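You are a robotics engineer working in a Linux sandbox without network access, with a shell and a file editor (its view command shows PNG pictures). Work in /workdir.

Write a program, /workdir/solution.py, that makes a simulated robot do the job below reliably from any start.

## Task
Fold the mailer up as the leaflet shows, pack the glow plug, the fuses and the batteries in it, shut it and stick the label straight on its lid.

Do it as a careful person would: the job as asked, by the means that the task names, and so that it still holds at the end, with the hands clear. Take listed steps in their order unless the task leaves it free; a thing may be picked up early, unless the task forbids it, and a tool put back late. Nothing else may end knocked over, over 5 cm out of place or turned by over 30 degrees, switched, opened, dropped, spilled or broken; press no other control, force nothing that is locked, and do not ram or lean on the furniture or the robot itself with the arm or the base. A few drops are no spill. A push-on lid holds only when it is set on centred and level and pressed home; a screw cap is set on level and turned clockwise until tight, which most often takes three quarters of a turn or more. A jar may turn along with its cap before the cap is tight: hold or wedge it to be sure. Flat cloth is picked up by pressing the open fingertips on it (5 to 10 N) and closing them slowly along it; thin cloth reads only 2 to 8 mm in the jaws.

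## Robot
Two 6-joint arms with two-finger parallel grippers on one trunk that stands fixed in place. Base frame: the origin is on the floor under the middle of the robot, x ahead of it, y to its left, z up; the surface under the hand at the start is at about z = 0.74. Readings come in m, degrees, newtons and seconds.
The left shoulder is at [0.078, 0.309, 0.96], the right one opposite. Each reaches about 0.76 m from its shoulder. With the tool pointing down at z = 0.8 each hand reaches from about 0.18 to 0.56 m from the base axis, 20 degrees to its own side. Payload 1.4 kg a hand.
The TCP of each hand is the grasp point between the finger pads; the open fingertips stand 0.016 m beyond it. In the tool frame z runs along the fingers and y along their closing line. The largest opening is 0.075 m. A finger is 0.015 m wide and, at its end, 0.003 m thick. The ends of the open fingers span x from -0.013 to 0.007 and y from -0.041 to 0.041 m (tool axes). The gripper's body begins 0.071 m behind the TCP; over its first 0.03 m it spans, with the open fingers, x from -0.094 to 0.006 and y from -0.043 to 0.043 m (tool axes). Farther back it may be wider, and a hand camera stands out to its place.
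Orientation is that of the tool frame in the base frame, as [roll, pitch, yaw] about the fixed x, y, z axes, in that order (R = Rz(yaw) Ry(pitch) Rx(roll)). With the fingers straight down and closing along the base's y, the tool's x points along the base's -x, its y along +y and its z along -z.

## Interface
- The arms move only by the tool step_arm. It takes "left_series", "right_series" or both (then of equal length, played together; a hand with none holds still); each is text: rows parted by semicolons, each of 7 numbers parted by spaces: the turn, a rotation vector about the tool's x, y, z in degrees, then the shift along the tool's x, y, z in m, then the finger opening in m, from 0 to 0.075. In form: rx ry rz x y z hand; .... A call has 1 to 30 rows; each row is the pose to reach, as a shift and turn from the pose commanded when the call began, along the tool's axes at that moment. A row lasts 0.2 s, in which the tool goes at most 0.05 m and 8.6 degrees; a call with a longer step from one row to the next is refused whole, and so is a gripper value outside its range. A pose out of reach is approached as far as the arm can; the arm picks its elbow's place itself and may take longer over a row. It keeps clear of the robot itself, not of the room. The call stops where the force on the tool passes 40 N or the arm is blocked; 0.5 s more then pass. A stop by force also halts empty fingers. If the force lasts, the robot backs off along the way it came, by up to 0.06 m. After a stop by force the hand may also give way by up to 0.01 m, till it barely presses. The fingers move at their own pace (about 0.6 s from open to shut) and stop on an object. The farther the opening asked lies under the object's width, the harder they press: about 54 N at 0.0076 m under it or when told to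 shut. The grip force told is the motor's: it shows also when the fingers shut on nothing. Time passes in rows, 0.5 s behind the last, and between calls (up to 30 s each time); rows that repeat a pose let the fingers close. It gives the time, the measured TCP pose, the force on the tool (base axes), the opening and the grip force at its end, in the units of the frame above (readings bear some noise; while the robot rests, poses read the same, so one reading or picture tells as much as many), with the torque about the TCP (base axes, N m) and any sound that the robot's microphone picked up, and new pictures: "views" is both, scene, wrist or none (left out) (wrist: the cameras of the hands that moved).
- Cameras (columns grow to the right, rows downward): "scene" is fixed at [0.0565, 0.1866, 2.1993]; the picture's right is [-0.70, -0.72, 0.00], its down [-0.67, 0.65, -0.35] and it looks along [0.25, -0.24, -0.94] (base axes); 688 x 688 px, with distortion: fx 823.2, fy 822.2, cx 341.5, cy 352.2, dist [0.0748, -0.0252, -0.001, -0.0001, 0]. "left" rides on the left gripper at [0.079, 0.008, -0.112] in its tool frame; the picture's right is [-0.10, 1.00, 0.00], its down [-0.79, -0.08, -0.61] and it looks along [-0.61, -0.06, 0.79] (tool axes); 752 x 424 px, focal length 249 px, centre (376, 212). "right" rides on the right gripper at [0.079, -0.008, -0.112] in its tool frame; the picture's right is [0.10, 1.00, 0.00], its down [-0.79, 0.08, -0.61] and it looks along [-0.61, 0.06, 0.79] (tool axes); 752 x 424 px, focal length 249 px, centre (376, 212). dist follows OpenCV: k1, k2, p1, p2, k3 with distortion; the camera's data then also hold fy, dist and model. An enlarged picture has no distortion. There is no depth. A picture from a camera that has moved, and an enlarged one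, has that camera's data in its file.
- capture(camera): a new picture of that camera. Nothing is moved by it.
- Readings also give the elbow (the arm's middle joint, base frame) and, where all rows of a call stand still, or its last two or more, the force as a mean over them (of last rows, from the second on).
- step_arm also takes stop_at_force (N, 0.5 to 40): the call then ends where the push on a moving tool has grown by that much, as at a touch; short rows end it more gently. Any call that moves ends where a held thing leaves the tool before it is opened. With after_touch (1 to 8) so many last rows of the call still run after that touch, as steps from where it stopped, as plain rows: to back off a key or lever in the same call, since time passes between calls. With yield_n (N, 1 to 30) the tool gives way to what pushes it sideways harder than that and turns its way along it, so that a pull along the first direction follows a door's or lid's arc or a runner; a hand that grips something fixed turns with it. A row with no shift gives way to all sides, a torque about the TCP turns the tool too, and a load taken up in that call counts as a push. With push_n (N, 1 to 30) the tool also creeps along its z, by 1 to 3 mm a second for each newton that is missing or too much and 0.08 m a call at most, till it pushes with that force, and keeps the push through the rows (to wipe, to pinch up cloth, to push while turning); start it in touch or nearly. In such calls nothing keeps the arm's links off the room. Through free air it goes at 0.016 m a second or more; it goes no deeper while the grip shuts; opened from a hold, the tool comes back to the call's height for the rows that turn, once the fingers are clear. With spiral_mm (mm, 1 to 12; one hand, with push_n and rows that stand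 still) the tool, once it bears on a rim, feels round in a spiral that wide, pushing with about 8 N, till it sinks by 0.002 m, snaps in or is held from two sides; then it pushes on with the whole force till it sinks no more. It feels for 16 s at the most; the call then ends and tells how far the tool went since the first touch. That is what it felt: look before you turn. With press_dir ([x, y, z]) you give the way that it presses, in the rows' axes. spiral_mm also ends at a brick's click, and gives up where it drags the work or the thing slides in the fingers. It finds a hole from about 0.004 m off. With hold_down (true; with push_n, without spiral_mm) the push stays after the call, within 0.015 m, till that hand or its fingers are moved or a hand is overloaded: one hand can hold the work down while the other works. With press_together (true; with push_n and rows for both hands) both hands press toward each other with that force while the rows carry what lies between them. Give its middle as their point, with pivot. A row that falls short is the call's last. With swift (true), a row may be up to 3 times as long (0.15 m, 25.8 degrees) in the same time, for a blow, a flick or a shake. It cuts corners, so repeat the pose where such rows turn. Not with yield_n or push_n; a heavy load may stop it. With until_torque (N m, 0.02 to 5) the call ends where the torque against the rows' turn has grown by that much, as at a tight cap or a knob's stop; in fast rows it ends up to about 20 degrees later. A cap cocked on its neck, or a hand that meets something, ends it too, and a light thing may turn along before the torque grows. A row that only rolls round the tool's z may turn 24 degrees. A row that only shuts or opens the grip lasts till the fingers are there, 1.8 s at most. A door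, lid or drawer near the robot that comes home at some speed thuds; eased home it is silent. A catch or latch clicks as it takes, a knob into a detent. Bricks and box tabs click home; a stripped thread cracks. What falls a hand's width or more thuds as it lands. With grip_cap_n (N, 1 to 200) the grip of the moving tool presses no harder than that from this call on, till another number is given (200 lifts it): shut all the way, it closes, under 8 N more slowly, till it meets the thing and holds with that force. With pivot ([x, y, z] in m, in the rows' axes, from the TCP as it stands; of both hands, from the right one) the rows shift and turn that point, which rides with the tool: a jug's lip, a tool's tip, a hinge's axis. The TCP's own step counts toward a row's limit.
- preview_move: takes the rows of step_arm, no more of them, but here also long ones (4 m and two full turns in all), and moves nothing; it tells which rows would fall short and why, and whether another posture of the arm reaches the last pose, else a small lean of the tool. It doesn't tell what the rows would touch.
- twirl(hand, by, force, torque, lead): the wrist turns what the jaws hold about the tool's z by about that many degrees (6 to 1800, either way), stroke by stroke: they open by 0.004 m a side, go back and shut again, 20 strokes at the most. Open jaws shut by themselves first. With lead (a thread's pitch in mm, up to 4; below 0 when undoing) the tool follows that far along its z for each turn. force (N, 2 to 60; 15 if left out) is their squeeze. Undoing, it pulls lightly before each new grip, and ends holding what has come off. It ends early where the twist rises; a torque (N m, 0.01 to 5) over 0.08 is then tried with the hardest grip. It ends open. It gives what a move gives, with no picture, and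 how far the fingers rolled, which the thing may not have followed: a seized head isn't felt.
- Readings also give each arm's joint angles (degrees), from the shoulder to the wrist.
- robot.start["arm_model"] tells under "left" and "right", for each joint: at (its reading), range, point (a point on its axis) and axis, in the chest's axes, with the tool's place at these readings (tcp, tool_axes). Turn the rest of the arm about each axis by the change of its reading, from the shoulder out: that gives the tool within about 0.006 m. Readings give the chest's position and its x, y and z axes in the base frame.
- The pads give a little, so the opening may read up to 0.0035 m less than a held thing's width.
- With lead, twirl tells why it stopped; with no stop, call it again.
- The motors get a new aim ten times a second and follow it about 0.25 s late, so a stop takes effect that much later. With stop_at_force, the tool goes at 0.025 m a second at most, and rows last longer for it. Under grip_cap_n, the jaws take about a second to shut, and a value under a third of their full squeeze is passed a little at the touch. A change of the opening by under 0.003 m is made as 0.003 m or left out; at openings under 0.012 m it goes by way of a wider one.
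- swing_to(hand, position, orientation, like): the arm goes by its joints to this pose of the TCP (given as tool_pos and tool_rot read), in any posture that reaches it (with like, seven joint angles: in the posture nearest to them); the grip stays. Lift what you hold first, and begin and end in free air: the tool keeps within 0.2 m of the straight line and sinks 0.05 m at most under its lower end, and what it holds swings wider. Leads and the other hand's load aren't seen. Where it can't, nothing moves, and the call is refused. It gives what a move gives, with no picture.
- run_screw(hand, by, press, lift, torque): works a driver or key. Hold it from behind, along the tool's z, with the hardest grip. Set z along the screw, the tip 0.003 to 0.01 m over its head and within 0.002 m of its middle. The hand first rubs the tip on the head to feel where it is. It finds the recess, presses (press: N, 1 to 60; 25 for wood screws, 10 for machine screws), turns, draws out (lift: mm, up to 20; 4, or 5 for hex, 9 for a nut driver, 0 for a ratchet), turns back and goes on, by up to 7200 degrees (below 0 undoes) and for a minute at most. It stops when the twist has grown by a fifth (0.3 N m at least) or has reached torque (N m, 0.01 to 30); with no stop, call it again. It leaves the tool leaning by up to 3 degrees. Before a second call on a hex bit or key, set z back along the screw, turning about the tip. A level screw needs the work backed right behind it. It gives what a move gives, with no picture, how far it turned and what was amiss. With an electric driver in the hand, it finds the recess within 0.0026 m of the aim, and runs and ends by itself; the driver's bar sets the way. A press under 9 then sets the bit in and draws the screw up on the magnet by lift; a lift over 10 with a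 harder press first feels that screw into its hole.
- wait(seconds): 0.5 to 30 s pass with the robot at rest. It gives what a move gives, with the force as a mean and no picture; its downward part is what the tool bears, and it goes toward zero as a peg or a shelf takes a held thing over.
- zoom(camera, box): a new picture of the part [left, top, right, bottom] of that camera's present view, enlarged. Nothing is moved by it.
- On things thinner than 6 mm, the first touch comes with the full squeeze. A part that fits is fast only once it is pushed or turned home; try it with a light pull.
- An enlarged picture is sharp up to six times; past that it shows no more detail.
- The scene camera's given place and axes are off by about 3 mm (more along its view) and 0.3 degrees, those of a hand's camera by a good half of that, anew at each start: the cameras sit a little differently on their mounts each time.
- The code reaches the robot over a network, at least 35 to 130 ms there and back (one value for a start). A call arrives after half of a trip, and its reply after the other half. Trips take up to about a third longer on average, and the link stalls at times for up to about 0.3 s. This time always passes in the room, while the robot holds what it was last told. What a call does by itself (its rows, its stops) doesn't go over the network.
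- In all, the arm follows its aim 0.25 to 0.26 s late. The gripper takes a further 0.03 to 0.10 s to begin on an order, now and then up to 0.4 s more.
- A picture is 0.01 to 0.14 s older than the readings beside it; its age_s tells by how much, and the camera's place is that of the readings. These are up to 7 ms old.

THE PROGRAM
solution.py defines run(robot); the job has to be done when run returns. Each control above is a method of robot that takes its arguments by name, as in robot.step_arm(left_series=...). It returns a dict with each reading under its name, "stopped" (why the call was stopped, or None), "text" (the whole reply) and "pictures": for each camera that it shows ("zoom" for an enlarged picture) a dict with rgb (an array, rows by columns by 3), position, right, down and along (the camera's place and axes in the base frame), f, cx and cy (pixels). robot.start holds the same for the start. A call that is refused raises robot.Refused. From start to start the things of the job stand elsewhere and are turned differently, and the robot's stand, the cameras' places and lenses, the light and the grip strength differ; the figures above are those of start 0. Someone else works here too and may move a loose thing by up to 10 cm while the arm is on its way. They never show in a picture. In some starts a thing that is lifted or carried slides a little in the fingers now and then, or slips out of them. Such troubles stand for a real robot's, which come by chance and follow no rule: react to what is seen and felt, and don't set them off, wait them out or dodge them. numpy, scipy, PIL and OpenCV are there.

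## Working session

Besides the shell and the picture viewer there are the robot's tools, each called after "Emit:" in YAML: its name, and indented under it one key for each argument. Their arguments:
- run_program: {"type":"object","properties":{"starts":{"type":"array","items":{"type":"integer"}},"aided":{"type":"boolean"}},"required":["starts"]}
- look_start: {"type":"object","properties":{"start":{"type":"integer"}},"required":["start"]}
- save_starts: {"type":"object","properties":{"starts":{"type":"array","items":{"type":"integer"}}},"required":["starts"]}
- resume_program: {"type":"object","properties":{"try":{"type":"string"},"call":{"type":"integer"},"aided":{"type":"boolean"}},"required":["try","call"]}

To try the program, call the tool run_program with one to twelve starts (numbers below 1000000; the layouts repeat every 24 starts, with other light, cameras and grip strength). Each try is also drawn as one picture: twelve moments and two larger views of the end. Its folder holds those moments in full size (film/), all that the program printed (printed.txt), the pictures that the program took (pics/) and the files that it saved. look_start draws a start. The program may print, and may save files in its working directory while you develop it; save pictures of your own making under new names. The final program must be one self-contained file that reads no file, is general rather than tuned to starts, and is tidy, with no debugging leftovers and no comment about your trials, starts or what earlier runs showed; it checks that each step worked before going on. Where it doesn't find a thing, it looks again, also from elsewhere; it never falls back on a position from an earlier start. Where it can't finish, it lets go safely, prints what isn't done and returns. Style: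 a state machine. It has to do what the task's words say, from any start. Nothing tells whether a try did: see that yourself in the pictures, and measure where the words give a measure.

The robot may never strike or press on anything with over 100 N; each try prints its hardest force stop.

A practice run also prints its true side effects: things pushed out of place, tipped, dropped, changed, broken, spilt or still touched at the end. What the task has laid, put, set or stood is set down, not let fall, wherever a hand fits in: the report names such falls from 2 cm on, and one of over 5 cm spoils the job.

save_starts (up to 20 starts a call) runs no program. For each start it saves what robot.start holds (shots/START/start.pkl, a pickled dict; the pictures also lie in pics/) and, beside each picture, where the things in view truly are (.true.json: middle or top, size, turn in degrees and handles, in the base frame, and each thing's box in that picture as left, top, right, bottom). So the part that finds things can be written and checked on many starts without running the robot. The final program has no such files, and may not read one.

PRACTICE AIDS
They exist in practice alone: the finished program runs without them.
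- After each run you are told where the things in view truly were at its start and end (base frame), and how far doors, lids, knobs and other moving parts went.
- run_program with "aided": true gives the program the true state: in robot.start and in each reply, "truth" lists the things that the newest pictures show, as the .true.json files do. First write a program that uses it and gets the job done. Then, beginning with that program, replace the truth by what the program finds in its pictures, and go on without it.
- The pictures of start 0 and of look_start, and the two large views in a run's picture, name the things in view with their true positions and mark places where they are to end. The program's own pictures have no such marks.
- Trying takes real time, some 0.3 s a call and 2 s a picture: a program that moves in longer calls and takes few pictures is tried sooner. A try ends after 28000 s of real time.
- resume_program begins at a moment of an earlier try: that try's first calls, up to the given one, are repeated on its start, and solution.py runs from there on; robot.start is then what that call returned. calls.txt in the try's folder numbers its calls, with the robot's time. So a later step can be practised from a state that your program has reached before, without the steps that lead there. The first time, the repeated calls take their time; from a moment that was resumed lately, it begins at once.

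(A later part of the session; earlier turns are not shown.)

```bash
cd /workdir; cat src/50_plan.py src/60_job.py
```

```text
# ---------------------------------------------------------------- room to work in

CLOSING_PLACE = flat_pose(420, -10, -90)
AMPLE, ENOUGH = 24, 11              # the margin that a move is planned with, and that it is still made with


def legs(*stops):
    """Poses, close together, that lead from each stop to the next."""
    poses = [stops[0]]
    for A, B in zip(stops, stops[1:]):
        distance, angle = gap(A, B)
        poses += [blend(A, B, t) for t in np.linspace(0, 1, int(np.ceil(max(distance / 22, angle / 6) - 0.05)) + 1)[1:]]
    return poses


def card_points(angles, poses):
    """Points on the edges of the mailer in each of these poses."""
    X = edge_places(angles, slice(None, None, 4), np.zeros(len(EDGE_PANEL[::4])))[0]
    return np.array([apply(M, X) for M in poses])


class Planner(Packer):
    """Finds the places at which the mailer can be worked on, and the ways to get it there and the cartons out of the way."""

    def __init__(self, robot):
        super().__init__(robot)
        self.side = 1           # where the lid lies while the front and the back wall are raised
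        self.sites = {}         # by the name of a move: the mailer's place for it, and the points that it sweeps

    def swept(self, M, keys, angles):
        return np.vstack([self.hand[sign].body(M @ T) for sign, T in keys] + [card_points(angles, [M])[0]])

    def margin(self, M, keys, angles=None):
        """How well hands reach these poses with the mailer at M, and keep off the shelf and the feeder."""
        margins = []
        for sign, T in keys:
            arm = self.hand[sign]
            q = arm.posture(M @ T)
            if q is None:
                return -100
            margins.append(3 * np.minimum(q - arm.low, arm.high - q).min())
        X = self.swept(M, keys, angles or self.angles)
        return min(*margins, shelf_distance(X), self.label.distance(X).min())

    def site(self, moves, places, start):
        """The place at which the most of these moves can be made in a row, and their number."""
        def merit(M):
            margins = []
            for move in moves:
                margins.append(self.margin(M, move.keys, move.bend.rest))
                if margins[-1] < AMPLE:
                    break
            good = [margin for margin in margins if margin >= AMPLE]
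            distance, angle = gap(start, M)
            return len(good), min(good + [45] if good else margins) - distance / 12 - angle

        (count, _), M = max(((merit(M), M) for M in places), key=lambda entry: entry[0])
        return M, max(count, 1)

    def plan(self):
        """Chooses the mailer's places for all moves up to the rolled sides."""
        M = self.mailer.M
        self.near, self.far = min(self.near, M[0, 3] - 30), max(self.far, card_points(self.angles, [M])[..., 0].max() + 5)
        options = []
        for side in (1, -1):
            moves, angles = rehearse(self.angles, lambda angles: wall_move(angles, side, self.front_enough))
            places = [flat_pose(405, y, 90 - 90 * side) for y in range(-80, 161, 20)]
            first, count = self.site(moves, places, M) if moves else (M, 0)
            options.append(((count, -gap(M, first)[1]), side, moves, places))
        _, self.side, moves, places = max(options, key=lambda option: option[0])
        if moves:
            angles['back'] = min(angles['back'], 57)        # the lid's weight draws it back
        stages = [(moves, places), (rehearse(angles, lambda angles: ear_move(angles) or side_move(angles))[0],
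                                    [flat_pose(x, y, -90) for x in (400, 420) for y in range(40, 201, 20)])]
        for moves, places in stages:
            while moves:
                goal, count = self.site(moves, places, M)
                way = card_points(moves[0].bend.rest, self.course(M, goal, moves[0].bend.rest)).reshape(-1, 3)
                for move in moves[:count]:
                    X = np.vstack([way, self.swept(goal, move.keys, move.bend.rest)])
                    self.sites[move.name], way = (goal, X[X[:, 2] < 50]), way[:0]
                LOG('site', goal[:2, 3], bearing(goal[:3, 0]), [(short(move.bend.crease), move.goal, int(self.margin(goal, move.keys, move.bend.rest))) for move in moves[:count]])
                M, moves = goal, moves[count:]

    def course(self, M, goal, angles):
        """The mailer's poses on its way to a goal. Without a handle it slides or turns, and turns only where there is room."""
        def about(pivot):
            return [T @ inv(MIDDLE) for T in legs(start, pose(pivot, start[:3, :3]), pose(pivot, end[:3, :3]), end)]

        if has_handle(angles):
            return legs(M, goal)
        start, end = M @ MIDDLE, goal @ MIDDLE
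        distance, angle = gap(M, goal)
        if angle < (12 if distance > 25 else 4):
            return legs(M, shifted(M, (goal - M)[:3, 3]))
        pivots = [T[:3, 3] for T in (start, end) if 380 < T[0, 3] < 475 and -60 < T[1, 3] < 170]
        options = []
        for pivot in pivots + [(x, y, 0) for x in (390, 415, 440, 465) for y in range(-40, 161, 25)]:
            poses = about(pivot)
            X = card_points(angles, poses)
            lack = (np.maximum(0, 28 - self.label.distance(X).min(1)) + np.maximum(0, X[..., 0].max(1) - self.far)
                    + np.maximum(0, 160 - X[..., 0].min(1)))
            slides = [np.linalg.norm(T[:3, 3] - pivot) > 14 for T in (start, end)]
            options.append((len(poses) + 12 * sum(slides) + lack.sum() / 2, poses if slides[0] else about(start[:3, 3])))
        return min(options, key=lambda option: option[0])[1]

    def in_the_way(self, X):
        return [carton for carton in self.cartons if not carton.packed and carton.T is not None and carton.distance(X).min() < 24]

    def way_out(self, carton, zone, later):
        """What it costs to get a carton out of a zone, and better out of a later one too; and the action that does it.

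        It is dragged, or lifted if another one lies in its way.
        """
        card = card_points(self.angles, [self.mailer.M])[0]
        others = np.vstack([other.rim() for other in self.cartons if other is not carton and other.T is not None] + [UP * 1000])
        least = [min(limit, carton.distance(X).min() - 1) for X, limit in ((card, 6), (others, 12))]
        options = []
        for x in range(int(np.clip(carton.T[0, 3], 310, 365)), 580, 22):
            for y in range(170, 525, 22):
                way = legs(carton.T, pose([x, y, carton.height], carton.T[:3, :3]))
                near = [np.array([carton.distance(X, T).min() for T in way]) for X in (card, others)]
                if len(way) > 1 and near[0].min() >= max(least[0], 0.5):
                    lacks = [(38 - carton.distance(X, way[-1]).min()) * weight for X, weight in ((zone, 30), (later, 5), (others, 10))]
                    blocked = near[1].min() < least[1]
                    options.append((22 * len(way) + np.maximum(lacks, 0).sum() + 300 * blocked, blocked, way))
        for cost, blocked, way in sorted(options, key=lambda option: option[0])[:40]:
            if blocked and (G := self.carton_grasp(carton, carton.T, way[-1])) is not None:
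                LOG('lift', carton.name, way[0][:2, 3], way[-1][:2, 3], round(cost))
                return cost, lambda: self.pick(carton, G, way[-1])
            if self.carton_grasp(carton, way[-1]) is not None and (poses := self.dragging(carton, way)):
                LOG('drag', carton.name, way[0][:2, 3], way[-1][:2, 3], round(cost), 'blocked' * int(blocked))
                return cost + 300 * blocked, lambda: self.drag(carton, poses)
        return np.inf, None

    def label_plan(self, tried):
        """The way of holding the label, and the mailer's place, that leave the most room for peeling and laying it.

        The ways that have been tried in vain count for less.
        """
        M, options = self.mailer.M, []
        places = [M] + [pose([425, y, 0], M[:3, :3]) for y in (0, -45, -90, -130)]
        for style in [(camera, lean, tilt) for tilt in (56, 45, 35) for camera in (180, 0) for lean in (0, 20, -20, 40, -40)]:
            poses = [self.label.T @ stage[end][0] for stage in peeling(style) for end in (0, -1)]
            postures = [self.right.posture(T) for T in poses]
            if any(q is None for q in postures):
                continue
            reach = min(3 * np.minimum(postures - self.right.low, self.right.high - postures).min(),
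                        shelf_distance(np.vstack([self.right.body(T, HAND_POINTS * [1, 1.35, 1]) for T in poses])))
            keys = [(1, T) for T in laying(style)[::3] + [shifted(laying(style)[0], UP * 45), BESIDE_LABEL]]
            keys += [(-1, T) for T in (on_label(3, 35), on_label(3, -36), shifted(on_label(3, 35), UP * 60))]
            hands = apart(self.left.body(M @ on_label(-8, 36)), self.right.body(M @ laying(style)[-1]))
            for place in places:
                cost = gap(M, place)[0] / 25 + abs(style[1]) / 8 + (56 - style[2]) ** 2 / 40 + 3 * tried.count(style)
                options.append((min(reach, self.margin(place, keys), hands - 25, 30) - cost, style, place))
        if not options:
            raise Trouble('the label is out of reach')
        LOG('label plan', max(options, key=lambda option: option[0])[:2])
        return max(options, key=lambda option: option[0])[1:]


# ---------------------------------------------------------------- the job

class GiveUp(Exception):
    """A step has failed too often."""


class Job(Planner):
    """The state machine. Each state does one thing and names the next state; take_stock goes by what has been seen."""

    def __init__(self, robot):
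        super().__init__(robot)
        self.attempts = Counter()
        self.wanted = None          # the course on which the mailer is to be moved
        self.leeway = 1             # scales how far the mailer may lie from where it is wanted
        self.cramped = False        # whether the hands have found no room to turn it
        self.blocking = None        # the cartons to be moved, and the zone that they are to leave
        self.inspected = False
        self.packing = False        # whether a carton in the hand is on its way into the mailer
        self.styles = []            # the ways in which the label has been taken, the present one last
        self.label_state = 'on the feeder'

    def run(self):
        state = 'survey'
        try:
            while state != 'done':
                state = self.step(state)
        except GiveUp as reason:
            print('Stopped:', reason)
            self.leave()
        for _, work in self.undone():
            print('Not done:', work)

    def step(self, state):
        try:
            return getattr(self, state)()
        except (Trouble, ValueError, self.rig.robot.Refused) as trouble:
            LOG('TROUBLE', state, repr(trouble), __import__('traceback').format_exc() if isinstance(trouble, ValueError) else '')
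            self.leeway = 0.4 if isinstance(trouble, OutOfReach) else self.leeway
            self.attempt('trouble in ' + state, 8, str(trouble))
            return 'recover'

    def attempt(self, name, limit, reason='it does not succeed'):
        """Counts an attempt at something, and tells how many went before."""
        self.attempts[name] += 1
        if self.attempts[name] > limit:
            raise GiveUp('%s: %s' % (name, reason))
        return self.attempts[name] - 1

    def undone(self):
        """The states whose work is not done, in their order, each with its work."""
        angles, shut = self.angles, self.angles['lid'] > 80
        steps = [('raise_walls', 'raising the front and the back wall', wall_move(angles, self.side, self.front_enough)),
                 ('fold_ears', 'folding the ears in', ear_move(angles)),
                 ('seat_tabs', 'pressing the tabs home', self.unseated()),
                 ('roll_sides', 'rolling the side walls in', side_move(angles)),
                 ('pack', 'packing the goods', not all(carton.packed for carton in self.cartons)),
                 ('fold_wings', 'folding the wings of the lid', not shut and wing_move(angles, self.wings_enough)),
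                 ('fold_flap', 'folding the tuck flap', not shut and angles['flap'] < 42),
                 ('shut_lid', 'shutting the lid', not shut),
                 ('peel_label', 'peeling the label off', self.label_state == 'on the feeder'),
                 ('lay_label', 'laying the label on the lid', self.label_state in ('on the feeder', 'in the hand')),
                 ('smooth_label', 'sticking the label down straight', self.label_state != 'stuck')]
        return [(state, work) for state, work, pending in steps if pending]

    def unseated(self):
        return [sign for sign in SIDES if rolled(self.angles, sign) and self.tabs[sign] < 2]

    def take_stock(self):
        if self.load:
            return 'set_carton_in' if self.packing and self.lies_at(CLOSING_PLACE, 50, 14) else 'put_carton_back'
        return (self.undone() + [('finish', '')])[0][0]

    # -------- getting ready

    def survey(self):
        pictures = {name: Picture(data, name, self.rig.arms.get(name)) for name, data in self.rig.robot.start['pictures'].items()}
        self.mailer.place(450, 0, 0)
        self.mailer.place(*self.mailer.search(pictures['scene'], (450, 0, 0), 200, 180), 6, 3)
        self.mailer.observe(pictures['scene'])
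        self.mailer.observe(pictures['left'], pictures['right'])
        for thing in self.things:
            self.spot(thing, pictures['scene'])
        for arm in self.hand.values():
            self.rig.swing_to(arm, arm.posture(pose([330, 250 * arm.side, 170], attitude(150 * arm.side))))
        self.look()
        return 'lay_plan'

    def lay_plan(self):
        missing = [thing for thing in self.things if thing.T is None]
        if missing:
            self.find(*missing)
            self.park(self.left, self.right)
        self.plan()
        return 'take_stock'

    def head_for(self, goal, X=None):
        """The state that brings the mailer nearer to a goal, or clears the way there and the points X of cartons."""
        self.wanted = self.course(self.mailer.M, goal, self.angles)
        zone = card_points(self.angles, self.wanted).reshape(-1, 3)
        return self.clear(zone if X is None else np.vstack([zone, X])) or 'move_mailer'

    def clear(self, zone):
        """The state that clears a zone of cartons, or None if there are none in it."""
        self.blocking = self.in_the_way(zone), zone
        return 'move_carton' if self.blocking[0] else None

    def move_carton(self):
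        self.attempt('moving the cartons', 24)
        (cartons, zone), self.packing = self.blocking, False
        later = np.vstack([zone] + [X for name, (_, X) in self.sites.items() if name not in self.attempts and not self.inspected])
        _, action = min([self.way_out(carton, zone, later) for carton in cartons], key=lambda way: way[0])
        if action is None:
            raise Trouble('the %s cannot be moved' % cartons[0].name)
        if self.right.true_pose()[1, 3] > -150:
            self.park(self.right)
        action()
        return 'take_stock'

    def move_mailer(self):
        self.attempt('moving the mailer', 20)
        LOG('move', self.wanted[0][:2, 3], bearing(self.wanted[0][:3, 0]), '->', self.wanted[-1][:2, 3], bearing(self.wanted[-1][:3, 0]))
        course = self.wanted
        self.leeway = max(self.leeway, 1) + 0.25 if len(course) < 4 else 1
        if len(course) < 2:
            return 'take_stock'
        turns = [gap(A, B)[1] > 0.1 for A, B in zip(course, course[1:])]
        leg = course[:(turns + [not turns[0]]).index(not turns[0]) + 1]
        if has_handle(self.angles):
            self.steer(course)
        elif turns[0]:
            self.cramped = not self.swivel(leg)
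        else:
            self.slide(leg)
        return 'take_stock'

    def lies_at(self, goal, distance, angle):
        """Whether the mailer lies within these bounds of a goal. Small corrections widen them, and a lack of reach narrows them."""
        return (gap(self.mailer.M, goal) < np.array([distance, angle]) * self.leeway).all()

    def make_room(self, move):
        """The state that makes room for a move, or None if it can be made where the mailer lies."""
        if move.name not in self.sites:
            return 'lay_plan'
        M, (goal, swept) = self.mailer.M, self.sites[move.name]
        if self.cramped:
            goal, _ = self.site([move], [pose([x, y, 0], M[:3, :3]) for x in (385, 405, 425) for y in range(-80, 201, 20)], M)
            self.sites[move.name], self.cramped = (goal, swept), False
        if self.margin(goal, move.keys) < 3 and self.attempt('planning ' + move.name, np.inf) < 1:
            return 'lay_plan'
        needed = 0 if self.lies_at(goal, 12, 5) else ENOUGH / min(self.leeway, 1)
        if self.lies_at(goal, 6, 4) or self.lies_at(goal, np.inf, 13) and self.margin(M, move.keys) > needed:
            return self.clear(self.swept(M, move.keys, self.angles))
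        return self.head_for(goal, self.swept(goal, move.keys, self.angles))

    def make_ready_to_close(self):
        """The state that brings the mailer to where it is packed and shut, or None if it is there."""
        return None if self.lies_at(CLOSING_PLACE, 20, 7) or self.angles['lid'] > 25 else self.head_for(CLOSING_PLACE)

    # -------- folding

    def make(self, move):
        if state := self.make_room(move):
            return state
        before = self.attempt(move.name, 5)
        if isinstance(move.bend, Roll):
            self.roll(move)
        elif isinstance(move.bend, Prise):
            self.prise(move, (0, 12, -12)[before % 3])
        else:
            self.fold(move)
        return self.check(move)

    def check(self, move):
        """Takes a second look at a crease that does not clearly show the angle that a move was to leave it at."""
        crease = move.bend.crease
        if abs(self.angles[crease] - move.bend.outcome(move.goal)[crease]) > 14 or self.mailer.doubt[crease] > 5:
            self.review(crease)
        return 'take_stock'

    def raise_walls(self):
        move = wall_move(self.angles, self.side, self.front_enough)
        if move.bend.crease == 'front' and self.attempts[move.name] > 2:
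            self.front_enough = 55
        return self.make(move)

    def fold_ears(self):
        self.front_enough = 45      # handling the mailer lets the wall sag
        return self.make(ear_move(self.angles))

    def roll_sides(self):
        return self.make(side_move(self.angles))

    def seat_tabs(self):
        """Tabs that have not been heard to click are pressed home. If they stay silent throughout, they were home."""
        sign = self.unseated()[0]
        before = self.attempt('the tabs on the ' + SIDES[sign], 9)
        if before == 3:
            self.relock(self.hand[sign], sign)
        else:
            self.seat(self.hand[sign], sign, (0, -26, 10)[before % 3])
        if before >= 6 and rolled(self.angles, sign):
            self.tabs[sign] = 2
            self.count_tabs(sign)
        return 'take_stock'

    # -------- packing

    def pack(self):
        if state := self.make_ready_to_close():
            return state
        loose = [carton for carton in self.cartons if not carton.packed]
        if not self.inspected or any(carton.T is None for carton in loose):
            self.park(self.left)
            self.go((self.right, self.at(shifted(on_wall(1), [60, -10, 90]))))
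            self.find(*loose)
            self.inspected = True
        next_ones = loose[:1] if loose[0].in_front else loose
        for carton in next_ones:
            G = self.carton_grasp(carton, carton.T)
            if G is not None:
                self.attempt('picking up the ' + carton.name, 8)
                self.packing = True
                self.pick(carton, G, carton.T)
                return 'take_stock'
        self.blocking = next_ones, card_points(self.angles, [self.mailer.M])[0]
        return 'move_carton'

    def set_carton_in(self):
        self.set_in()
        return 'check_packing'

    def put_carton_back(self):
        carton = self.load[0]
        self.put_back()
        self.find(carton)
        return 'take_stock'

    def check_packing(self):
        T = self.inspect()
        alone = not any(carton.packed for carton in self.cartons[1:])
        if T is not None and self.cartons[0].packed and alone and T[1, 3] > -24 and self.attempt('making room inside', 9) < 3:
            self.nudge(T)
            return 'check_packing'
        for carton in self.cartons:
            carton.T = None if carton.packed else carton.T
        return 'take_stock'

    # -------- shutting and labelling

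    def fold_wings(self):
        if state := self.make_ready_to_close():
            return state
        move = wing_move(self.angles, self.wings_enough)
        if self.attempt(move.name, 7) % 2:
            self.wings_enough -= 3
        self.fold(move)
        return self.check(move)

    def fold_flap(self):
        if state := self.make_ready_to_close():
            return state
        self.attempt('folding the flap', 4)
        self.review('flap')
        self.crease_flap(self.right, self.left, 1)
        return 'take_stock'

    def shut_lid(self):
        if state := self.make_ready_to_close():
            return state
        self.attempt('shutting the lid', 4)
        self.tuck(self.right, self.left, 1)
        return 'take_stock'

    def peel_label(self):
        style, place = self.label_plan(self.styles)
        if not self.lies_at(place, 20, 5):
            return self.head_for(place)
        self.attempt('peeling the label', 6)
        self.styles.append(style)
        self.park(self.left)
        if self.peel(style):
            self.label_state = 'in the hand'
        return 'take_stock'

    def lay_label(self):
        self.attempt('laying the label', 3)
        self.lay(self.styles[-1])
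        self.label_state = 'on the lid'
        return 'take_stock'

    def smooth_label(self):
        self.attempt('smoothing the label', 2, 'it is not seen to lie straight on the lid')
        self.smooth()
        T = self.label_on_lid()
        if T is not None and abs(wrap(bearing(T[:3, 0]), 180)) < 10:
            self.label_state = 'stuck'
        return 'take_stock'

    def finish(self):
        self.park(self.left, self.right)
        self.look()
        return 'take_stock' if self.undone() else 'done'

    # -------- when something has gone wrong

    def let_go(self, arm):
        """A hand that carries nothing eases off, opens if it grips the card, and backs away along its fingers."""
        path = Path(arm).to(arm.true_pose(), rows=2, within=np.inf)
        if arm.width > 1:
            path.grip(max(arm.opening, arm.width + 20)).dwell(3)
        back = np.clip(230 - path.pose[2, 3], 0, 85)
        self.rig.play(path.by(back * (UP / 4 - path.pose[:3, 2]), within=np.inf), grip_cap_n=200)
        self.rig.play(self.up(arm, 110))

    def recover(self):
        """Gets the hands clear and looks at everything afresh."""
        if self.load:
            self.rig.play(Path(self.left).grip(0).dwell(5), grip_cap_n=GENTLE)
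            if self.left.width < 5:
                self.load, self.left.shape = None, HAND_POINTS
        busy = [self.left] * bool(self.load) + [self.right] * (self.label_state == 'in the hand')
        for arm in self.hand.values():
            if arm not in busy:
                self.let_go(arm)
        self.mailer.disturb(10, 4)
        self.review(*[name for name in WALLS + ('lid', 'flap') if self.angles['back'] > 8])
        if not self.sites:
            return 'lay_plan'
        if self.load:
            return 'take_stock'
        if self.inspected and not all(carton.packed for carton in self.cartons):
            self.inspected = False
            return 'check_packing'
        self.find(*[carton for carton in self.cartons if not carton.packed])
        return 'take_stock'

    def leave(self):
        """Sets down what is held, and takes the hands away."""
        try:
            if self.load:
                self.put_back()
            for arm in self.hand.values():
                self.let_go(arm)
            self.park(self.left, self.right)
        except (Trouble, ValueError, self.rig.robot.Refused) as trouble:
            print('The hands are not clear:', trouble)


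def run(robot):
    Job(robot).run()
```

```bash
cd /workdir; cat dev/x30.py; cat dev/lk.sh; cat dev/tr.sh; cat dev/mk.py; cat src/10_arm.py
```

```text
def experiment(robot):
    w,name=begin(robot,Job)
    for a in w.rig.arms.values():
        a.read(robot.start);a.resign();a.opening=0;a.sense=np.zeros(6)
    arm=w.left;R=w.rig.robot
    def tell(tag):
        r=R.wait(seconds=0.5);R.capture(camera='left');T=true_angles()
        LOG(tag,'w %.1f grip %.1f'%(r['left_gripper_width']*1000,r['left_grip_force']),'z %.1f'%(r['left_tool_pos'][2]*1000-740),np.array(r['left_contact_force']),'top %.1f inner %.1f'%(T['left top'],T['left inner']))
    tell('start')
    T=arm.true_pose()
    for a in (0,5,10,15,0):
        w.rig.play(Path(arm).to(pose(T[:3,3],turn(heading(10)*a)@T[:3,:3]),-UP*15,rows=2).dwell());tell('rock %d'%a);LOG(turn_of((arm.true_pose()@inv(T))[:3,:3]),true_place())
    w.draw_down(arm,8);tell('drawn')
#!/bin/bash
grep -h " rolled \|squeezed\|regripped\|slid\|heard\|seat_tabs\|-- roll_sides\|TROUBLE\|worked" "$@" | sed -E 's/(fr|ba|R[BF]|L[BF]|[RL]wi|fl|li)=-?[0-9]+(\([0-9-]*\))? ?//g; s/@.*//; s/Rou=90 Rto=(79|8[0-9]) Rin=(9[0-9]|100) //; s/\[ +/[/g; s/  +/ /g' | cut -c1-140
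#!/bin/bash
# troubles only: dev/tr.sh RUN
for d in runs/$(printf %03d $1)_start*; do echo "== ${d##*start}"; grep -E "TROUBLE|PRINT Stopped|TRACE" $d/log.txt | cut -c1-150 | awk '{k=$3 $4 $5 $6 $7; c[k]++; if (c[k]<=2) print "  ",$0}'; done
# usage: mk.py exp.py [run:statename ...]   builds solution.py from src + overlay + exp, embedding saved states
import sys,glob,zlib,base64,os
s=''.join(open(f).read() for f in sorted(glob.glob('/workdir/src/*.py')))
if len(sys.argv)>1:
    for a,b in (("EDGE_PANEL[seen])\n\n    def improve","EDGE_PANEL[seen], U, np.full(len(U), number))\n\n    def improve"),("hidden, panel = map","hidden, panel, U, number = map"),("        self.matched, self.missed = int","        self.marks = U, good, rim, hidden, number\n        self.matched, self.missed = int"),("        if fit.matched < 50 or","        self.last_fit = fit\n        if fit.matched < 50 or")):
        assert s.count(a)==1,a;s=s.replace(a,b)
    s+=open('/workdir/dev/over.py').read()+open('/workdir/dev/'+sys.argv[1]).read()
    for a in sys.argv[2:]:
        r,n=a.split(':')
        for f in sorted(glob.glob('/workdir/runs/%s_*/state_%s*_%s.pkl'%(r.split('@')[0].zfill(3),''.join(r.split('@')[1:]),n))):
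            _,st,t,_=os.path.basename(f).split('_',3);d=os.path.dirname(f)
            s+='STATES[(%s,%s)]=%r\n'%(st,t,base64.b64encode(zlib.compress(open(f,'rb').read())))
            print(os.path.basename(d),os.path.basename(f))
else: s=''.join(l for l in s.splitlines(True) if not l.strip().startswith(('LOG(','REP(')))
open('/workdir/solution.py','w').write(s);compile(s,'solution.py','exec')

# ---------------------------------------------------------------- arms

JOINTS = [0, 1, 3, 4, 5, 6]
TIP = pose([1, 0, 16])                                            # the fingertips, seen from the TCP
SERVO_GIVE = np.degrees(1 / np.array([80, 80, 80, 13, 13, 10.0]))   # degrees per N m
GEAR_GIVE = np.array([0.08, 0.065, 0.065, 0.2, 0.2, 0.2])         # the part that the readings miss
FRICTION = np.array([0.45, 1.1, 0.85, 0.65, 0.65, 0.65])          # how far a joint trails its command
SAG = np.array([0, -0.14, -0.03, 0, 0, 0])
NO_FORCE = np.zeros(3)
OPEN = 75


def finger_points(opening=0.0):
    """Points on the two fingers, in the hand's frame."""
    points = []
    for z in np.arange(0, -72, -1.5):
        back = np.interp(z, [-71, -51, 0], [-96, -56, -6])
        thick = np.interp(z, [-76, -26, -16, 0], [25, 8, 6, 3])
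        points += [(x, s * (opening / 2 + t), z) for x in np.linspace(back, 6, 5) for t in (0, thick) for s in (1, -1)]
    return np.array(points)


def hand_parts(opening):
    """Points on each of the convex parts that the gripper is made of."""
    fingers = [finger_points(opening)[side::2] for side in (0, 1)]
    return [BODY_POINTS * [1, 0.8, 1]] + [part for finger in fingers for part in (finger[:160], finger[150:])]


SHUT_FINGERS = finger_points()
BODY_POINTS = np.array([(x, y, z) for x in np.linspace(-95, 5, 8) for y in np.linspace(-46, 46, 7) for z in (-87, -106)])
HAND_POINTS = np.vstack([
    SHUT_FINGERS[::7], BODY_POINTS,
    [(30 * cos(a) - 45, 30 * sin(a), -z) for a in range(0, 360, 45) for z in range(120, 241, 20)],         # motor
    [(x, y, z) for x in range(0, 101, 20) for y in (-22, 0, 22) for z in (-124, -150)]])                   # camera
UPPER_POINTS = HAND_POINTS[HAND_POINTS[:, 2] < -30]
WRIST = np.array([-45, 0, -185])
WRIST_POINTS = np.array([(x, 32 * cos(a), 32 * sin(a)) for a in range(0, 360, 30) for x in (40, 56, 72, 88)])


def standing(R, x, y, z=0.0, opening=0.0):
    """The pose in which the lowest point of the fingers is at height z."""
    return pose([x, y, z - (finger_points(opening)[:20] @ R[2]).min()], R)


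class Arm:
    """Kinematics of one arm, what it was last told, and where it truly is."""

    def __init__(self, name, start):
        model = start['arm_model'][name]
        chest = np.array(start['chest position']) * 1000 - UP * TABLE_Z
        self.name = name
        self.side = 1 if name == 'left' else -1
        self.zero = np.array(model['at'])[JOINTS]
        self.low, self.high = np.array(model['range'])[JOINTS].T
        self.low[2] = max(self.low[2], 34)      # an arm that is nearly stretched does not keep its pose
        self.points = np.array(model['point'])[JOINTS] * 1000 + chest
        self.axes = np.array([unit(a) for a in np.array(model['axis'])[JOINTS]])
        self.end = pose(np.array(model['tcp']) * 1000 + chest, rigid(model['tool_axes'])) @ TIP
        self.offset = np.zeros(6)       # true joint angles less their readings
        self.trim = np.zeros(6)         # added to the command to take out what is left of the friction
        self.sense = np.zeros(6)        # the way each joint last moved
        self.force = NO_FORCE
        self.shape = HAND_POINTS        # with those of what it carries
        self.read(start)
        self.opening = min(self.width, OPEN)
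        self.resign()

    def read(self, reply):
        R = Rotation.from_euler('xyz', reply[self.name + '_tool_rot'], degrees=True).as_matrix()
        self.reading = pose(np.array(reply[self.name + '_tool_pos']) * 1000 - UP * TABLE_Z, R) @ TIP
        self.angles = self.solve(self.reading, np.array(reply[self.name + '_joint angles'])[JOINTS])[0]
        self.width = reply[self.name + '_gripper_width'] * 1000
        self.felt = np.array(reply[self.name + '_contact_force'])

    def resign(self):
        """After a stop of either arm, the robot holds the pose that it reads."""
        self.command, self.force, self.trim = self.reading, NO_FORCE, np.zeros(6)
        self.slack = 0.0        # by how much the command is in doubt, after a stop or rows that fell short
        self.aim = self.angles + self.offset

    def forward(self, q, jacobian=False):
        T, points, axes = np.eye(4), [], []
        for point, axis, angle in zip(self.points, self.axes, q - self.zero):
            points.append(apply(T, point))
            axes.append(T[:3, :3] @ axis)
            R = turn(axis * angle)
            T = T @ pose(point - R @ point, R)
        T = T @ self.end
        if not jacobian:
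            return T
        return T, np.vstack([np.radians(np.cross(axes, T[:3, 3] - points).T), np.transpose(axes)])

    def solve(self, T, q, lever=3.0):
        """Joint angles for a pose, from a guess, and by how much they miss it. A degree counts as lever millimetres."""
        def step_with(J):
            return J.T @ np.linalg.solve(J @ J.T + 0.03 * np.eye(6), error)

        weight = np.repeat([1, lever], 3)
        for _ in range(40):
            F, J = self.forward(q, True)
            error = np.r_[T[:3, 3] - F[:3, 3], turn_of(T[:3, :3] @ F[:3, :3].T)] * weight
            if np.abs(error).max() < 0.02:
                break
            step = step_with(J * weight[:, None])
            stuck = np.where(step < 0, q <= self.low, q >= self.high)
            if stuck.any():
                step = step_with(J * np.outer(weight, ~stuck))
            last, q = q, np.clip(q + step * min(1, 25 / (np.abs(step).max() + 1e-9)), self.low, self.high)
            if np.abs(q - last).max() < 0.01:
                break
        return q, np.linalg.norm(error)

    def posture(self, T):
        """Joint angles for a pose anywhere, or None if it is out of reach."""
        swing = bearing(T[:3, 3] - self.points[0])
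        roll = wrap(swing + 180 - bearing(T[:3, 0]))
        q, miss = self.solve(T, np.array([-self.side * swing, 45, 75, 50, 90, -self.side * np.clip(roll, -110, 110)]))
        return q if miss < 1 and (q > self.low + 2).all() and (q < self.high - 2).all() else None

    def body(self, T, shape=None):
        """Points on the hand in a pose, and on the motor that stands out from its wrist, away from the shoulder."""
        wrist = apply(T, WRIST)
        across = heading(bearing(wrist - self.points[0]) + 90)
        out = unit(np.cross(T[:3, 2], across))
        motor = wrist + WRIST_POINTS @ [out, across, np.cross(out, across)]
        return np.vstack([apply(T, self.shape if shape is None else shape), motor])

    def torques(self, q, force):
        return np.degrees(self.forward(q, True)[1][:3].T @ force) / 1000

    def true_pose(self, offset=None):
        offset = self.offset if offset is None else offset
        return self.forward(self.angles + offset - GEAR_GIVE * self.torques(self.angles, self.force))

    def order(self, q, force):
        """The pose to command so that the joints come to q while the fingertips push with this force."""
        self.sense = np.clip(self.sense + (q - self.aim) / 0.05, -1, 1)
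        self.trim = self.trim * np.exp(-np.abs(q - self.aim).max() / 20)
        self.aim, self.force = q, force
        lead = FRICTION * self.sense + SAG + self.trim + (SERVO_GIVE + GEAR_GIVE) * self.torques(q, force)
        return self.forward(np.clip(q - self.offset + lead, self.low, self.high))


class Path:
    """Rows of one hand: joint angles, the force to push with and the opening."""

    def __init__(self, arm):
        self.arm, self.rows = arm, []
        self.q, self.force, self.opening = arm.aim, arm.force, arm.opening

    @property
    def pose(self):
        return self.arm.forward(self.q)

    def add(self, q, force):
        self.q, self.force = q, force
        self.rows.append((q, force, self.opening))

    def to(self, T, force=NO_FORCE, step=30, rows=1, within=12):
        """In a straight line. At the end of its reach the hand leans rather than fall short."""
        A, before = self.pose, self.force
        distance, angle = gap(A, T)
        n = int(max(rows, np.ceil(distance / step), np.ceil(angle / 7)))
        for t in np.arange(1, n + 1) / n:
            q, miss = self.arm.solve(blend(A, T, t), self.q, 0.8)
            if miss > within:
                raise OutOfReach(self.arm)
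            self.add(q, before + (force - before) * t)
        return self

    def by(self, v, **options):
        return self.to(shifted(self.pose, v), **options)

    def swing(self, T):
        """By the joints, through free air."""
        start, goal = self.q, self.arm.posture(T)
        if goal is None:
            raise OutOfReach(self.arm)
        distance, angle = gap(self.pose, T)
        n = int(max(1, np.ceil(distance / 38), np.ceil(angle / 7), np.ceil(np.abs(goal - start).max() / 9)))
        for t in np.arange(1, n + 1) / n:
            self.add(start + (goal - start) * t, NO_FORCE)
        return self

    def grip(self, opening):
        self.opening = min(opening, OPEN)
        return self

    def dwell(self, rows=1):
        for _ in range(rows):
            self.add(self.q, self.force)
        return self


class Rig:
    """The robot: plays paths and takes pictures."""

    def __init__(self, robot):
        self.robot = robot
        self.arms = {name: Arm(name, robot.start) for name in HANDS}
        self.clicks = 0     # those heard and not yet accounted for
        self.resting = True

    def take(self, reply):
        for arm in self.arms.values():
            if arm.name + '_tool_pos' in reply:
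                arm.read(reply)
        self.clicks += str(reply.get('heard')).count('click')
        return reply

    def play(self, *paths, loaded=False, **options):
        """Plays the paths together. Raises Trouble if the robot stops on the way or, when loaded, loses its load."""
        n, self.resting = max(len(p.rows) for p in paths), False
        arms = [p.dwell(n - len(p.rows)).arm for p in paths]
        rows = [[(p.arm.order(*p.rows[i][:2]), p.rows[i][2]) for p in paths] for i in range(n)]
        while rows:
            rows = self.short_steps(arms, rows)
            series = {arm.name + '_series': '; '.join(self.row_text(arm, *row[k]) for row in rows[:30])
                      for k, arm in enumerate(arms)}
            reply = self.take(self.robot.step_arm(**series, **options))
            ends = [self.reached(arm, reply) for arm in arms]
            stopped, played = reply['stopped'], min(len(rows), *[row for row, _ in ends])
            for arm, (T, opening), (_, short) in zip(arms, rows[played - 1], ends):
                arm.command = blend(T, arm.reading, short / max(short, gap(T, arm.reading)[0], 1))
                arm.opening, arm.slack = opening, arm.slack + short
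            if stopped and 'left the tool' in stopped and not loaded:
                played = min(int(re.search(r'\d+', stopped).group()), len(rows) - 1)
                for arm in arms:
                    arm.command, arm.slack = arm.reading, arm.slack + 1
            elif stopped:
                for arm in self.arms.values():
                    arm.resign()
                    arm.slack = 1.0
                raise Trouble(stopped)
            rows = rows[played:]
            if rows and played < 30 and max(arm.slack for arm in arms) > 25:
                raise Trouble('a hand cannot follow its way')

    @staticmethod
    def reached(arm, reply):
        """The row at which a call has ended if an arm fell short there, and by how much it did."""
        for key, note in reply.items():
            if 'out of reach' in key and not any(name in key for name in HANDS if name != arm.name):
                short = re.search(r'short by ([\d.]+) m', note)
                return int(re.search(r'\d+', note).group()), 1 + 1000 * float(short.group(1)) if short else 10
        return 30, 0

    @staticmethod
    def short_steps(arms, rows):
        """The same rows, with more between those that lie too far apart."""
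        steps, last = [], [arm.command for arm in arms]
        for row in rows:
            parts = max(int(max(d / 44, a / 8)) + 1 for d, a in map(gap, last, [T for T, _ in row]))
            for t in np.arange(1, parts + 1) / parts:
                steps.append([(blend(A, B, t), opening) for A, (B, opening) in zip(last, row)])
            last = [T for T, _ in row]
        return steps

    @staticmethod
    def row_text(arm, T, opening):
        D = TIP @ inv(arm.command) @ T @ inv(TIP)
        return ' '.join('%.5f' % v for v in np.r_[turn_of(D[:3, :3]), D[:3, 3] / 1000, opening / 1000])

    def swing_to(self, arm, q):
        """Moves an arm to joint angles by the robot's own means, after which its command is known."""
        tool = arm.forward(q) @ inv(TIP)
        self.take(self.robot.swing_to(
            hand=arm.name, position=((tool[:3, 3] + UP * TABLE_Z) / 1000).tolist(),
            orientation=Rotation.from_matrix(tool[:3, :3]).as_euler('xyz', degrees=True).tolist(), like=np.insert(q, 2, 0).tolist()))
        self.resting = False
        self.rest()
        arm.resign()
        arm.command = tool @ TIP

    def settle(self, arm, T, within=1.5, tries=3):
        """Brings a free hand that is near a pose onto it."""
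        for _ in range(tries):
            self.rest()
            if gap(arm.true_pose(), T)[0] <= within:
                break
            goal = arm.solve(T, arm.aim)[0]
            lag = arm.aim - (arm.angles + arm.offset)
            arm.trim = np.clip(arm.trim + 0.8 * lag, -1.5, 1.5)
            path = Path(arm)
            path.add(goal, NO_FORCE)
            self.play(path)

    def wait(self, seconds):
        self.take(self.robot.wait(seconds=seconds))

    def rest(self):
        """Waits until the arms have come to rest."""
        for _ in range(4):
            if not self.resting:
                before = np.array([arm.angles for arm in self.arms.values()])
                self.wait(0.5)
                self.resting = abs(before - [arm.angles for arm in self.arms.values()]).max() < 1.2

    def picture(self, camera):
        self.rest()
        return Picture(self.take(self.robot.capture(camera=camera))['pictures'][camera], camera, self.arms.get(camera))
```

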